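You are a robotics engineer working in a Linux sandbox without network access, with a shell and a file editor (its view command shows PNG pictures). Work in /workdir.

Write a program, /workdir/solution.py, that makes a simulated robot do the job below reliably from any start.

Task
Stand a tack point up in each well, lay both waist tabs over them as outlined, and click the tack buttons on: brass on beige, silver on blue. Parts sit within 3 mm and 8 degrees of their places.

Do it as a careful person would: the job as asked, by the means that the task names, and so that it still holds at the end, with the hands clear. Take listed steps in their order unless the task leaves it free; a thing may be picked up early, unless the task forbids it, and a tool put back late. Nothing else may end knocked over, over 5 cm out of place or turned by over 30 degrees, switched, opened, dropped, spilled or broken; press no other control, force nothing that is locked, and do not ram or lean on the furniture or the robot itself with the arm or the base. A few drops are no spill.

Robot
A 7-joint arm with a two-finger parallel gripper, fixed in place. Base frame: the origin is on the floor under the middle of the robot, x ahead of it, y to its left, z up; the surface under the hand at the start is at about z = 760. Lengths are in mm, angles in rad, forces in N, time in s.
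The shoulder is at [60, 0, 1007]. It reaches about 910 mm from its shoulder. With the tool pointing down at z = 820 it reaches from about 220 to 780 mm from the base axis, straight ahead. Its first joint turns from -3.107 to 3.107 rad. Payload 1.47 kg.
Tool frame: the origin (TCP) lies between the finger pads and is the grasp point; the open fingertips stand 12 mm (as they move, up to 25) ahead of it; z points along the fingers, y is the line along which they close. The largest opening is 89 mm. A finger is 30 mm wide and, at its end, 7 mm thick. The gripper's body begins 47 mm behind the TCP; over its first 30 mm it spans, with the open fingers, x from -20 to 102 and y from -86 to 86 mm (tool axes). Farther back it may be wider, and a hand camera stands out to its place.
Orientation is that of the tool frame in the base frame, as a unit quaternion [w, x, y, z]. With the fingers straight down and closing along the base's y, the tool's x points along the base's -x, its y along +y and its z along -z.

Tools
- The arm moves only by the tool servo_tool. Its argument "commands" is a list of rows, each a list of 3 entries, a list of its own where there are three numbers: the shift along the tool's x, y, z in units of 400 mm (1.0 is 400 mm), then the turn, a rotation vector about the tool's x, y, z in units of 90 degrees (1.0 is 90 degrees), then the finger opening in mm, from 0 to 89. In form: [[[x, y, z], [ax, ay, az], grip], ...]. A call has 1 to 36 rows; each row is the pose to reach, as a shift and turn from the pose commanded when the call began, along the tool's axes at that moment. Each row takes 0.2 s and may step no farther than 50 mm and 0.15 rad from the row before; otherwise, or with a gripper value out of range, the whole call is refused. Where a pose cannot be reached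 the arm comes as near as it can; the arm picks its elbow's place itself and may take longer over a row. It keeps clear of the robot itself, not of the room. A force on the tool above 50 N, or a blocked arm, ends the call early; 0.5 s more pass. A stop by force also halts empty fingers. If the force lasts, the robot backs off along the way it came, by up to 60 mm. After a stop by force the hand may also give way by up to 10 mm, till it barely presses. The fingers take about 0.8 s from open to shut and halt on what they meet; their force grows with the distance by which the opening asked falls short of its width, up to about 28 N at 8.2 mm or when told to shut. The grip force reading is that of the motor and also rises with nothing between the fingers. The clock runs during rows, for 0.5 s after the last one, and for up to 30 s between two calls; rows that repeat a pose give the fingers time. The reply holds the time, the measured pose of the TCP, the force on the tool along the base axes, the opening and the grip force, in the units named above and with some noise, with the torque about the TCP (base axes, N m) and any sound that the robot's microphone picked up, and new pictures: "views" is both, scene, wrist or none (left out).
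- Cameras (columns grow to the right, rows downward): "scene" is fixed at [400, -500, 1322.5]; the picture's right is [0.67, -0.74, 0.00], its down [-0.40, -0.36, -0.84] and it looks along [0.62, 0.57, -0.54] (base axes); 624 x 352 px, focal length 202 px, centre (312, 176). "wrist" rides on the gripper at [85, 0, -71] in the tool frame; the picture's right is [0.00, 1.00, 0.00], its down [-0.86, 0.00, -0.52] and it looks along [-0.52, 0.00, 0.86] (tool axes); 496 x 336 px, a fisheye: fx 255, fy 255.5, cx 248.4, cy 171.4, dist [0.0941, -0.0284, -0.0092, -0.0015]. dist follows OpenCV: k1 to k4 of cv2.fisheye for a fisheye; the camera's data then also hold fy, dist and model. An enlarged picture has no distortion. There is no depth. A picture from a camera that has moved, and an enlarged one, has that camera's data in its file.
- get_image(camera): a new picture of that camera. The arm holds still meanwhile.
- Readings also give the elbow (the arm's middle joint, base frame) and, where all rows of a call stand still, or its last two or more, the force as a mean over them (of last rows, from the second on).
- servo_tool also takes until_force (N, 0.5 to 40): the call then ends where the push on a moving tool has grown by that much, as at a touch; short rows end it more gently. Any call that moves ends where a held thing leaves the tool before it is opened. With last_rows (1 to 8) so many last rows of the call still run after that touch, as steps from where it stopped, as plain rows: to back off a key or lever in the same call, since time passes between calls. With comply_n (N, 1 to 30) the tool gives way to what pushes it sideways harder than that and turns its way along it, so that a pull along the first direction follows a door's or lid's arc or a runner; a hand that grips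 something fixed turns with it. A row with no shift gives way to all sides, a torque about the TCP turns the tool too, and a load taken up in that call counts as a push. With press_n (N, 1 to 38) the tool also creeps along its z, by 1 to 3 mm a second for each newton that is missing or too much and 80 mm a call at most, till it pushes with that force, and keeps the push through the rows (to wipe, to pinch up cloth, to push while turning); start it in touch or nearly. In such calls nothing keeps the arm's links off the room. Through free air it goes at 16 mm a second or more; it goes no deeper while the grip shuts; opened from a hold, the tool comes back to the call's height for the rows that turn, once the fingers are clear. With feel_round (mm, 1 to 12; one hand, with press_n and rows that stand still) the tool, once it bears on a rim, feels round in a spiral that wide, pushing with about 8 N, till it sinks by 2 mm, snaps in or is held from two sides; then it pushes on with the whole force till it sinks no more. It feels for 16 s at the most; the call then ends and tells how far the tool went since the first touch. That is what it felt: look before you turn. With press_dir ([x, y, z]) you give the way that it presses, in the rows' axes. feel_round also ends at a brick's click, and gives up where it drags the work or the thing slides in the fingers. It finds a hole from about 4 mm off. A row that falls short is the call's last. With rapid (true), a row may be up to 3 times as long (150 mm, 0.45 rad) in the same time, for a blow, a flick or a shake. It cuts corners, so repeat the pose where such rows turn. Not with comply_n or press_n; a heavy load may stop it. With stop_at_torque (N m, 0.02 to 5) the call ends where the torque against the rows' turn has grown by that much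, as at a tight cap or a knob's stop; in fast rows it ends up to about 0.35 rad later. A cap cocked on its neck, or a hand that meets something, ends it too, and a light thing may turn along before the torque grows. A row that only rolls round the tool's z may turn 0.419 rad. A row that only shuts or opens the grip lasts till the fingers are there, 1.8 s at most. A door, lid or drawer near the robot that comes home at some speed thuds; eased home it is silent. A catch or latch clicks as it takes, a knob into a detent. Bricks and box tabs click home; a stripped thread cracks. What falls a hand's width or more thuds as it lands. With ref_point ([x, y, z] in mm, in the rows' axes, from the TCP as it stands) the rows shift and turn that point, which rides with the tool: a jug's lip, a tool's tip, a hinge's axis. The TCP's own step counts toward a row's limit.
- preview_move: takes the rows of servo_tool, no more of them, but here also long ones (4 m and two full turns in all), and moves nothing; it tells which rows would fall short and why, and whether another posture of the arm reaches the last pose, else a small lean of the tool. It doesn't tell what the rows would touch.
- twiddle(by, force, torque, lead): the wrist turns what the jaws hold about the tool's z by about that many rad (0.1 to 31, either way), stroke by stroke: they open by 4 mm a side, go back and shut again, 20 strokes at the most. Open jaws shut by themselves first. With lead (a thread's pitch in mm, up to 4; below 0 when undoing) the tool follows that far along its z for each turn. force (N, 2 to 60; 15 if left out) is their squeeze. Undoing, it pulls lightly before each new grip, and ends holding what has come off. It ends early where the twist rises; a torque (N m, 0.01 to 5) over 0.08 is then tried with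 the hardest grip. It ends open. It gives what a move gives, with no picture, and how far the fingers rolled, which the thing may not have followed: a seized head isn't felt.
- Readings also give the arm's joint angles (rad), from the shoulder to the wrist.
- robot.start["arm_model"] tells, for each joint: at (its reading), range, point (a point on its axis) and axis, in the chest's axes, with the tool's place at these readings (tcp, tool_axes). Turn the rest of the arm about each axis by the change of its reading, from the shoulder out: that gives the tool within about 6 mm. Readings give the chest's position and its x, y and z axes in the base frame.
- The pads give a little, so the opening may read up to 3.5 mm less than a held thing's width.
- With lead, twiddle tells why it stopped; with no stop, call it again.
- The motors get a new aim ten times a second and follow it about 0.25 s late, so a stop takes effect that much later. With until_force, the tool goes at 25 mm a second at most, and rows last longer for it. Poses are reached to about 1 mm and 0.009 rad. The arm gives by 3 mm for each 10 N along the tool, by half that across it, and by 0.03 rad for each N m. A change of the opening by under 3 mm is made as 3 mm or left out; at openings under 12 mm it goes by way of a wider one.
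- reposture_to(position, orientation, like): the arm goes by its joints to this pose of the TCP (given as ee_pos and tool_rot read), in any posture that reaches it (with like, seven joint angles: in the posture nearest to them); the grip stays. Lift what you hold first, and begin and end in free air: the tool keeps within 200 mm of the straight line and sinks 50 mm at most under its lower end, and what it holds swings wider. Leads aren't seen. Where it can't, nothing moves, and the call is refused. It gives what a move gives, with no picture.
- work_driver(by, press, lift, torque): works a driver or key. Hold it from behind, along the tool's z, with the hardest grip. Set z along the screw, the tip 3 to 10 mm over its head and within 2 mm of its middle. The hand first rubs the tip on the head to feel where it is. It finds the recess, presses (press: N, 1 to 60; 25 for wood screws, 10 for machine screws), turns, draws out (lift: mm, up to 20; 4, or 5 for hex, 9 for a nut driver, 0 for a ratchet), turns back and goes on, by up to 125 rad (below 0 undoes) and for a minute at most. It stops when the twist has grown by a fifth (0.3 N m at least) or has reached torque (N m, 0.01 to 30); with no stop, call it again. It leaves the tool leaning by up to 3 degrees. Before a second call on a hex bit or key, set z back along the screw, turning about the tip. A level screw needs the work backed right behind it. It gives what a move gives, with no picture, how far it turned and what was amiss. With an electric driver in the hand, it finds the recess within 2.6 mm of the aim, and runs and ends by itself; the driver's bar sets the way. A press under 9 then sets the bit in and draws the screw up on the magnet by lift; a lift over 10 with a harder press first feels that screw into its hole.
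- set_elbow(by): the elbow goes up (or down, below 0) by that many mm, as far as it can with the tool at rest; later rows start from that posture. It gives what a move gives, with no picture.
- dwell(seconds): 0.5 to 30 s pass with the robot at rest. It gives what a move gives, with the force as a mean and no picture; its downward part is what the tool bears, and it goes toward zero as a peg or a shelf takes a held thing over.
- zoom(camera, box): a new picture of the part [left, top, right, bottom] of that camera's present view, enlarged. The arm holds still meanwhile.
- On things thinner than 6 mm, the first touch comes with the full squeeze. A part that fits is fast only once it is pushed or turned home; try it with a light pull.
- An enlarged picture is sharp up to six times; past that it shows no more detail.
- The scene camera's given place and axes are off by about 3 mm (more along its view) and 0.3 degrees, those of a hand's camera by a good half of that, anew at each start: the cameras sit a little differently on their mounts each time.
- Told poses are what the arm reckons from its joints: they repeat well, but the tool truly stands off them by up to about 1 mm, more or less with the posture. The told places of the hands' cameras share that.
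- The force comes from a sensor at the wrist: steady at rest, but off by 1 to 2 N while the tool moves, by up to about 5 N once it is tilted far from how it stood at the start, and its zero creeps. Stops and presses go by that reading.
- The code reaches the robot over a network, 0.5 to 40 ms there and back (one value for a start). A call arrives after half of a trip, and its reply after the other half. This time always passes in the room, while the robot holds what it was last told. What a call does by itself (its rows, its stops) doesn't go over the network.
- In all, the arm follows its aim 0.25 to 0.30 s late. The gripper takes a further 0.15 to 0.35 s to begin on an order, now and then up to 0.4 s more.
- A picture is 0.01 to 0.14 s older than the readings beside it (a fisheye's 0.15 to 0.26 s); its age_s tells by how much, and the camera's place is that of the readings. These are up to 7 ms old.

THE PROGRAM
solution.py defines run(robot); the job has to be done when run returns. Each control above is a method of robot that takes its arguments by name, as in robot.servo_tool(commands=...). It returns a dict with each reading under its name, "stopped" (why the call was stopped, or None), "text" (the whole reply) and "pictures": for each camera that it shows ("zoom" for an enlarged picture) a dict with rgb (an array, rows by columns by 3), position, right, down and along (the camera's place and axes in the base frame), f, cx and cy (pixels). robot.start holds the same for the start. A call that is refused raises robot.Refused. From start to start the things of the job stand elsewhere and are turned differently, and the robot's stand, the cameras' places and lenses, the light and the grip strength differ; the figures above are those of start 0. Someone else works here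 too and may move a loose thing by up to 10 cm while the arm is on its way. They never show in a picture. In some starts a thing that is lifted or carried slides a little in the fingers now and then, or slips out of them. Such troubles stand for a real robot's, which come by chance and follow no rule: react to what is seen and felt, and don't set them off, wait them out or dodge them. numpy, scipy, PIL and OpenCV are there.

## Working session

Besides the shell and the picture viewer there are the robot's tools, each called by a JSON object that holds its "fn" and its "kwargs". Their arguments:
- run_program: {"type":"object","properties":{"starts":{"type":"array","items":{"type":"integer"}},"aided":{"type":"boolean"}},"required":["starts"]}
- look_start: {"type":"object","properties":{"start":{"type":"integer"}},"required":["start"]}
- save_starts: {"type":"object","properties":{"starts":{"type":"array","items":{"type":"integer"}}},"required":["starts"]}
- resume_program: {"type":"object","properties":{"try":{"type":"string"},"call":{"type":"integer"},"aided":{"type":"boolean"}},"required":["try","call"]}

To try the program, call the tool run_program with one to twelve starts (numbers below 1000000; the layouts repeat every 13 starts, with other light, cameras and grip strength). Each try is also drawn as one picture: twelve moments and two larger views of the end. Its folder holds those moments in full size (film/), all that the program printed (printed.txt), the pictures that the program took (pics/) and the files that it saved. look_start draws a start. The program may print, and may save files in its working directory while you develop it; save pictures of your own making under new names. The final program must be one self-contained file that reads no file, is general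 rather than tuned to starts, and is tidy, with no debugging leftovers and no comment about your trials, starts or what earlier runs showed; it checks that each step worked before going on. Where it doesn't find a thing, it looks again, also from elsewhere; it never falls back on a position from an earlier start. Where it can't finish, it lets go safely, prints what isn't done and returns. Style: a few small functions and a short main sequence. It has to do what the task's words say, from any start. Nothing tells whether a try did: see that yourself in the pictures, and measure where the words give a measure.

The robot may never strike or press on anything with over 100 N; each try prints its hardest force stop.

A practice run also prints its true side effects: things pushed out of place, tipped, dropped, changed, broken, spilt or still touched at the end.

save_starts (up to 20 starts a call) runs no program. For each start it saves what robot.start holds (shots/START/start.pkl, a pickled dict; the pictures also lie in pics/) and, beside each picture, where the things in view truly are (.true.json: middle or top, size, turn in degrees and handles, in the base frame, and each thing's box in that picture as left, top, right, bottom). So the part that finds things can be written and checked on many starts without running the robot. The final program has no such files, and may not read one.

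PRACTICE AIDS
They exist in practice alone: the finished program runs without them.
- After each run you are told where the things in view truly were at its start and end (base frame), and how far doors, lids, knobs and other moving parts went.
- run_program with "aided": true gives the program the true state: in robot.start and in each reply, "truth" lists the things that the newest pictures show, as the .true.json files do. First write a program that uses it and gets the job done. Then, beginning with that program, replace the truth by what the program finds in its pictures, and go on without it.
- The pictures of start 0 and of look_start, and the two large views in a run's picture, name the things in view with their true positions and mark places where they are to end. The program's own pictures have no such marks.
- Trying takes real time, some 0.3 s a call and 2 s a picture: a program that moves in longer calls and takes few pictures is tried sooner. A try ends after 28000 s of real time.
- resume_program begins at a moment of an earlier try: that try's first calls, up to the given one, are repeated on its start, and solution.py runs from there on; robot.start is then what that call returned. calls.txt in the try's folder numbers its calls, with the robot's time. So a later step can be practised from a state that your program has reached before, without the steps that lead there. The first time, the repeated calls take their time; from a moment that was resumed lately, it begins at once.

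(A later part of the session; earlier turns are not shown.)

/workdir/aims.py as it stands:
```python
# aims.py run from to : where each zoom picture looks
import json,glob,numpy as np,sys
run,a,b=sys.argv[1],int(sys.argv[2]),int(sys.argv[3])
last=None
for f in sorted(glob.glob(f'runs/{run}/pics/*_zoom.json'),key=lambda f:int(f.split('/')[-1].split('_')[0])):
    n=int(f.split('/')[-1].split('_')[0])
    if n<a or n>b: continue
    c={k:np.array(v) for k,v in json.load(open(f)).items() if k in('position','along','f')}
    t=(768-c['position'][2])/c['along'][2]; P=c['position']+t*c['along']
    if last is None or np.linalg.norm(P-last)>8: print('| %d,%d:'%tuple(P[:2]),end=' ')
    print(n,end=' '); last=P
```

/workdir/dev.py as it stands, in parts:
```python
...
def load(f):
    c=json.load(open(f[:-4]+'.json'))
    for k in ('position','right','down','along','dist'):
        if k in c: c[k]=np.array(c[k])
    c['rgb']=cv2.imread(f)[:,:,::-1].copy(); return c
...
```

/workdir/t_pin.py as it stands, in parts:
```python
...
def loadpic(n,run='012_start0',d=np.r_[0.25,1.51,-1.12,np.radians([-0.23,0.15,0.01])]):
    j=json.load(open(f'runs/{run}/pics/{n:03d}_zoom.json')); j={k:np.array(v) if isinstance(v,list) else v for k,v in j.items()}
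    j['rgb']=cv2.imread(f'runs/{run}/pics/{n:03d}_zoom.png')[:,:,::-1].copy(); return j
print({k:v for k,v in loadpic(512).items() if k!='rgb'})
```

View /workdir/v/c.png

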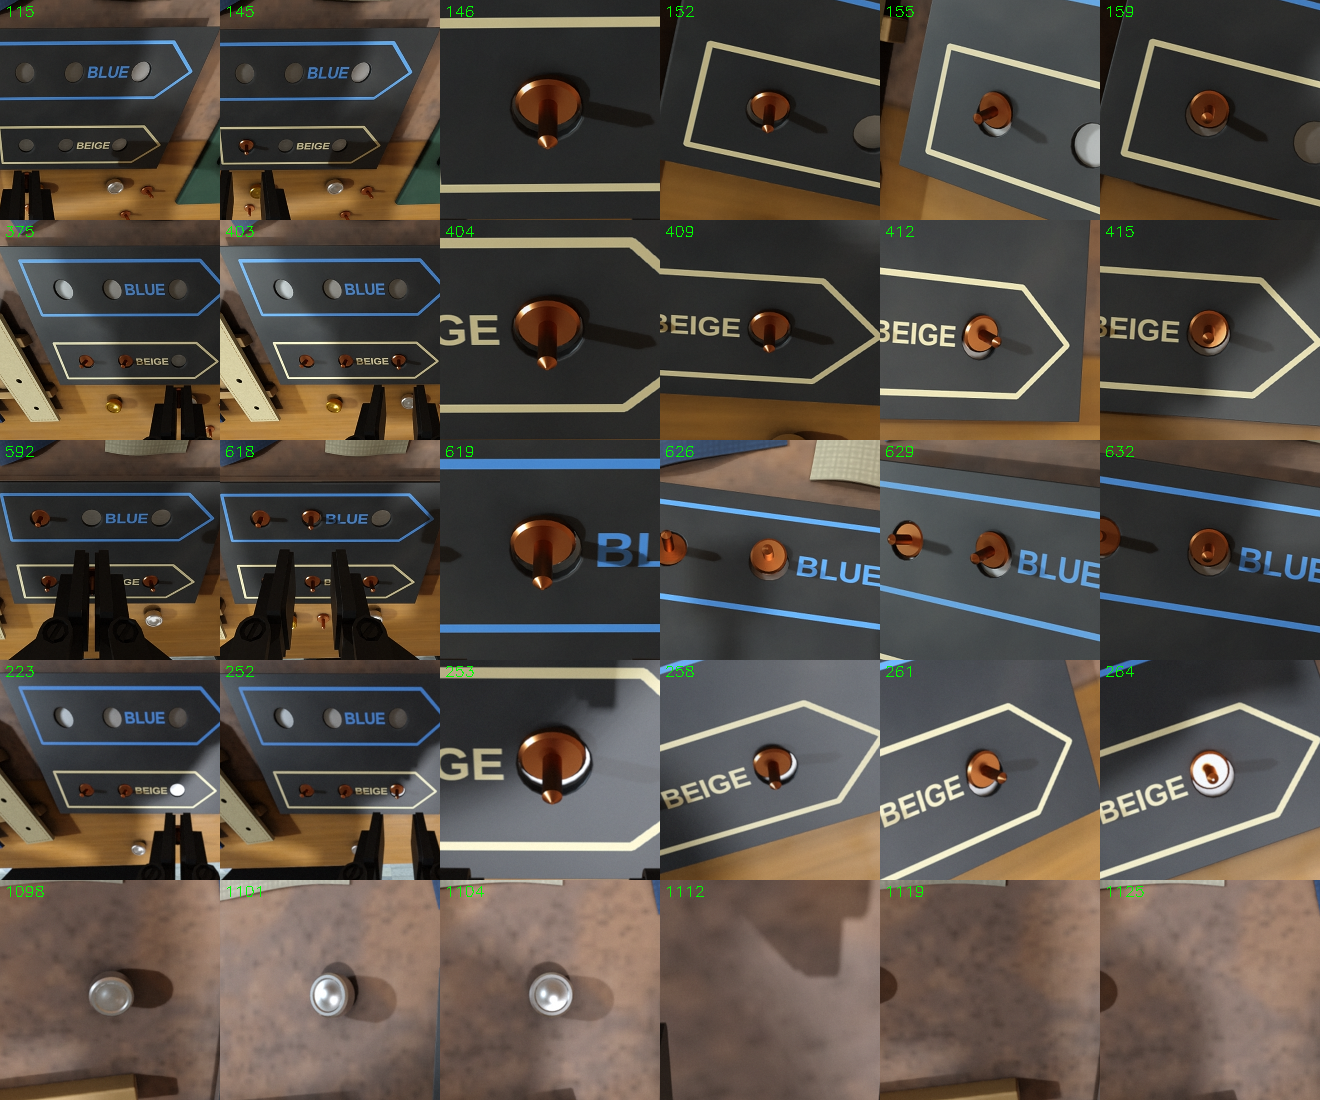

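```bash
cd /workdir && python3 - <<'EOF'
import json,glob,numpy as np
J={113:(298,510,-45),114:(405,431,-47),115:(198,473,-3),116:(208,459,132),117:(365,531,-45),118:(345,491,-47),119:(337,563,-40),121:(165,531,-45),123:(441,437,-43),124:(346,495,-54),125:(374,590,-46),133:(408,404,-50),135:(439,439,-45)}
for d in sorted(glob.glob('runs/059_*')+glob.glob('runs/060_*')):
    x,y,a=J[int(d[-3:])]; c,s=np.cos(np.radians(a)),np.sin(np.radians(a))
    W=np.array([[x+c*u-s*v,y+s*u+c*v] for u in(-52,-12,42) for v in(-34,34)])
    hits=[]
    for f in sorted(glob.glob(d+'/pics/*_zoom.json'),key=lambda f:int(f.split('/')[-1].split('_')[0])):
        n=int(f.split('/')[-1].split('_')[0]); j=json.load(open(f)); p,al=np.array(j['position']),np.array(j['along'])
        t=(777-p[2])/al[2]; P=p+t*al
        if n>60 and 270<t<310 and al[2]<-.98 and np.linalg.norm(W-P[:2],axis=1).min()<6 and (not hits or n-hits[-1]>8): hits.append(n)
    print(d[-3:],'examined at a well:',hits)
EOF
for r in 059_start118 060_start123 060_start124 060_start133 060_start135; do echo; echo == $r; python3 aims.py $r 100 2000 | sed -E 's/: ([0-9]+)( [0-9]+)* /:\1 /g; s/\| //g'; done
```

```text
113 examined at a well: []
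114 examined at a well: [159, 237, 415, 632]
115 examined at a well: [264]
116 examined at a well: []
117 examined at a well: []
118 examined at a well: []
119 examined at a well: []
121 examined at a well: [179]
123 examined at a well: []
124 examined at a well: []
125 examined at a well: []
133 examined at a well: []
135 examined at a well: []

== 059_start118
218,441:105 276,498:115 303,470:130 247,421:136 477,538:171 303,470:194 340,430:208 323,327:215 339,429:238 325,544:252 452,207:258 325,545:281 353,516:295 160,439:301 170,455:316 354,516:324 390,476:337 272,384:343 172,353:354 27,431:365 221,623:375 264,404:388 473,285:395 594,491:401 386,613:408 180,732:414 58,525:420 328,386:428 390,476:450 242,586:471 361,521:491 310,478:506 370,518:519 186,634:530 311,475:551 359,524:565 276,499:571 511,377:580 494,379:594 275,498:602 303,470:626 480,239:634 472,250:648 303,469:656 339,430:678 328,277:687 271,383:697 511,275:707 588,381:717 342,490:728 610,415:734 176,507:753 184,497:766 340,430:774 325,545:798 330,279:806 334,289:819 326,544:828 352,515:852 271,384:860 262,392:874 353,516:882 389,476:906 514,276:914 389,476:936 275,499:959 302,470:964 340,430:968 326,544:972 353,515:976 388,477:980 
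== 060_start123
512,298:105 371,442:114 400,413:129 426,255:136 433,261:179 425,254:186 568,175:198 564,183:213 401,414:221 439,377:234 429,314:241 439,377:264 419,490:278 390,300:284 418,491:307 447,463:321 277,557:328 404,333:339 447,463:361 487,426:375 95,429:381 221,326:392 283,531:402 316,583:413 341,366:426 522,208:432 678,390:438 499,547:445 316,705:451 160,523:457 460,218:465 447,235:478 487,426:487 330,545:507 455,469:527 407,421:548 462,467:561 280,598:572 409,421:593 454,471:607 372,442:613 622,468:622 439,438:633 606,473:639 281,470:658 289,459:671 372,441:679 401,414:703 550,282:711 401,414:733 440,377:756 343,381:764 589,203:775 714,361:785 439,440:795 748,387:801 279,471:819 288,462:832 440,377:840 419,490:864 345,382:872 338,389:885 418,490:894 446,463:916 592,202:924 583,211:937 447,463:946 486,426:969 479,176:977 479,184:991 487,426:999 372,441:1022 401,414:1026 440,377:1030 419,490:1034 448,463:1038 487,426:1042 
== 060_start124
531,298:105 279,511:142 302,479:157 177,533:163 302,478:188 333,435:202 604,409:209 593,427:224 604,409:236 585,410:251 334,434:259 334,551:272 529,484:280 515,499:294 334,551:302 357,518:315 362,311:321 357,518:344 389,475:358 627,441:365 341,493:376 624,424:384 195,504:403 389,475:425 257,616:446 367,523:467 310,486:481 370,516:495 210,670:505 312,482:526 364,525:540 278,511:547 520,538:556 503,551:569 278,511:578 302,479:601 496,445:611 302,479:632 333,435:656 647,384:665 235,447:676 487,228:686 410,291:696 344,491:707 404,309:713 410,289:724 342,493:734 434,305:741 417,289:749 342,492:759 406,307:765 197,504:784 207,502:797 333,434:805 334,551:829 646,385:838 631,398:852 334,551:860 357,518:884 238,448:892 226,470:906 357,519:914 389,475:939 490,228:947 481,247:960 389,474:968 279,511:992 303,478:996 333,436:1000 333,552:1004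 357,519:1008 388,475:1012 
== 060_start133
531,339:104 340,415:142 366,384:157 381,242:163 575,165:175 553,179:190 366,385:199 400,343:222 670,285:230 648,291:244 401,343:253 394,458:276 330,289:282 392,458:305 418,427:319 684,299:326 409,402:337 672,317:343 284,380:363 410,402:373 264,395:380 314,342:399 327,338:413 418,428:421 452,387:438 240,490:444 75,408:455 658,340:465 411,403:476 647,327:484 658,341:493 411,403:503 678,379:510 284,380:528 453,387:550 290,477:574 427,433:595 371,393:609 432,425:622 239,530:633 235,525:645 376,390:653 427,435:668 340,416:674 383,243:682 392,249:696 340,415:704 365,384:727 573,381:737 558,400:750 366,384:758 401,343:782 620,328:791 589,328:804 400,343:814 393,460:838 619,220:847 611,232:861 392,459:869 417,428:891 414,175:899 412,196:913 418,428:921 452,387:944 533,419:953 529,443:967 453,387:975 341,415:999 366,386:1003 400,343:1008 395,458:1012 417,427:1016 452,387:1020 
== 060_start135
549,275:100 549,469:128 372,443:152 401,415:167 398,279:173 466,191:185 706,342:196 441,440:207 752,332:214 410,326:233 401,415:256 439,377:270 639,395:277 618,407:291 439,377:300 421,492:322 383,368:329 421,491:351 449,463:365 664,258:372 654,264:386 449,463:394 487,425:416 251,533:423 317,406:433 101,428:444 295,576:455 344,367:467 527,210:474 684,391:480 503,547:486 321,704:493 162,523:499 397,277:506 468,191:517 496,254:527 501,269:541 487,424:549 301,516:568 457,469:589 406,423:604 467,466:617 251,573:627 410,421:648 454,472:663 373,443:669 399,279:677 406,284:690 372,444:698 401,415:721 468,192:729 471,213:743 402,415:751 439,377:774 318,402:782 313,424:796 439,377:804 420,491:829 634,223:838 618,240:851 420,492:859 449,463:883 582,444:892 573,454:905 449,463:914 487,425:938 656,425:947 441,441:957 690,452:964 294,429:981 301,442:994 487,426:1002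 374,442:1025 401,416:1029 440,377:1033 421,491:1037 450,463:1041 488,425:1045 
```

```bash
cd /workdir && python3 aims.py 060_start121 130 215; echo; python3 aims.py 060_start133 326 422; echo; python3 aims.py 059_start114 214 248; echo; python3 aims.py 060_start124 686 800
python3 - <<'EOF'
import cv2,numpy as np,glob
def row(run,lo,hi):
    ns=sorted(int(f.split('/')[-1].split('_')[0]) for f in glob.glob(f'runs/{run}/pics/*_zoom.png'))
    ns=[n for n in ns if lo<=n<=hi][:8]; ims=[]
    for n in ns:
        im=cv2.imread(f'runs/{run}/pics/{n:03d}_zoom.png'); h,w=im.shape[:2]; k=min(h,w)//2
        im=cv2.resize(im[h//2-k:h//2+k,w//2-k:w//2+k],(180,180),interpolation=cv2.INTER_AREA); cv2.putText(im,f'{run[-3:]}:{n}',(4,14),0,.45,(0,255,0)); ims.append(im)
    while len(ims)<8: ims.append(ims[0]*0)
    return np.hstack(ims)
cv2.imwrite('v/c.png',np.vstack([row('060_start121',160,185),row('059_start114',222,240),row('060_start133',360,405),row('060_start124',696,740),row('060_start124',741,790)]))
EOF
```

```text
| 98,537: 136 166 167 172 175 179 180 | 166,535: 183 | 118,555: 190 | 328,525: 212 215 
| 684,299: 326 329 332 333 | 409,402: 337 | 672,317: 343 | 284,380: 363 366 369 370 | 410,402: 373 | 264,395: 380 | 314,342: 399 402 405 406 | 327,338: 413 | 418,428: 421 422 
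| 338,437: 214 215 224 225 230 | 339,447: 233 237 238 | 405,427: 241 | 357,454: 248 
| 487,228: 686 689 692 | 410,291: 696 699 702 703 | 344,491: 707 | 404,309: 713 | 410,289: 724 727 730 731 | 342,493: 734 | 434,305: 741 | 417,289: 749 752 755 756 | 342,492: 759 | 406,307: 765 | 197,504: 784 787 790 791 | 207,502: 797 
```

View /workdir/v/c.png

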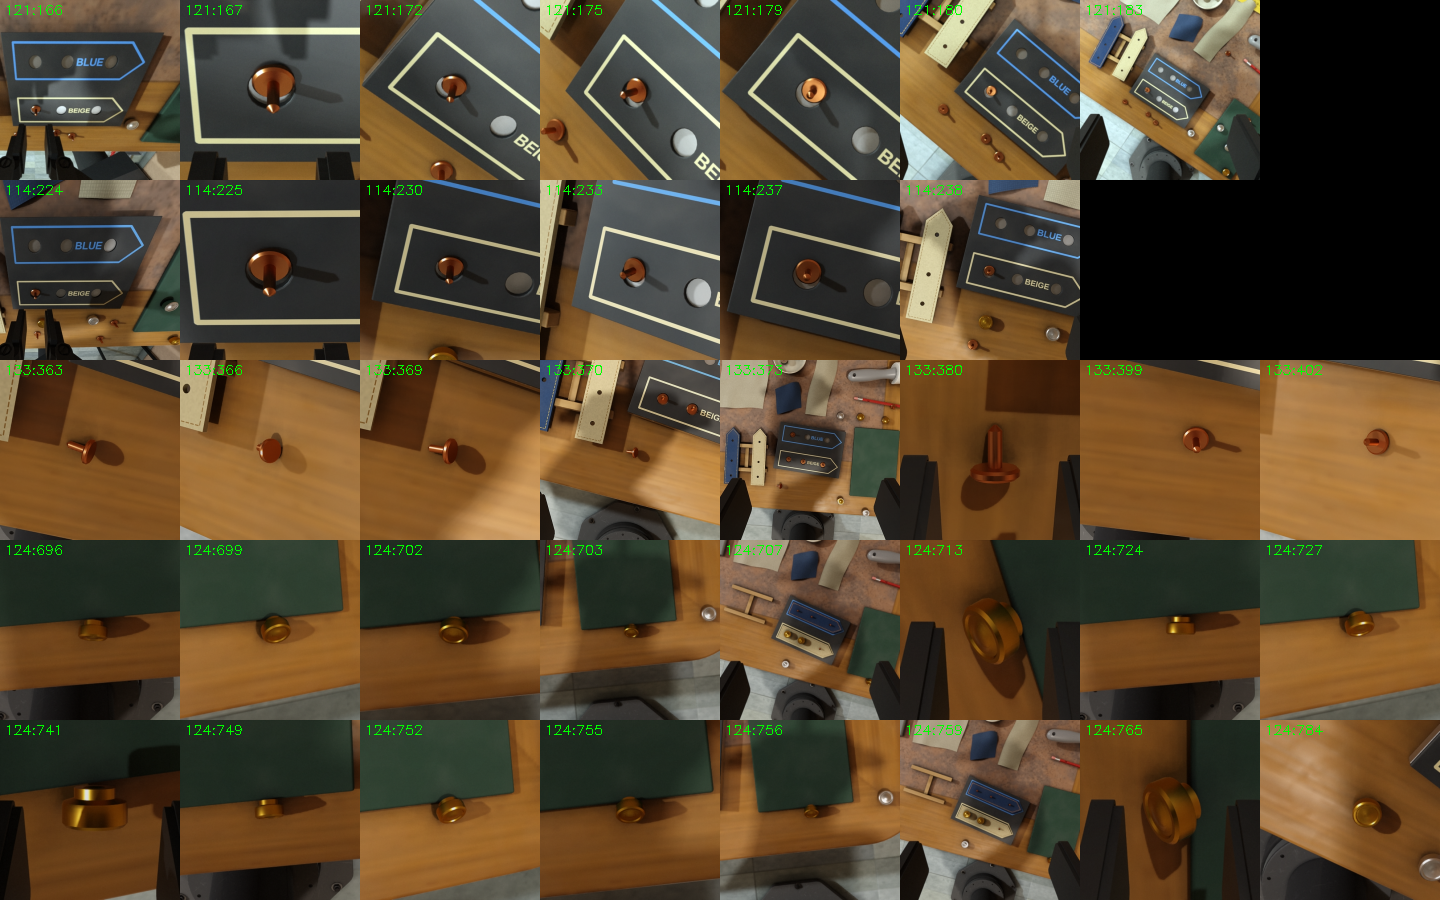

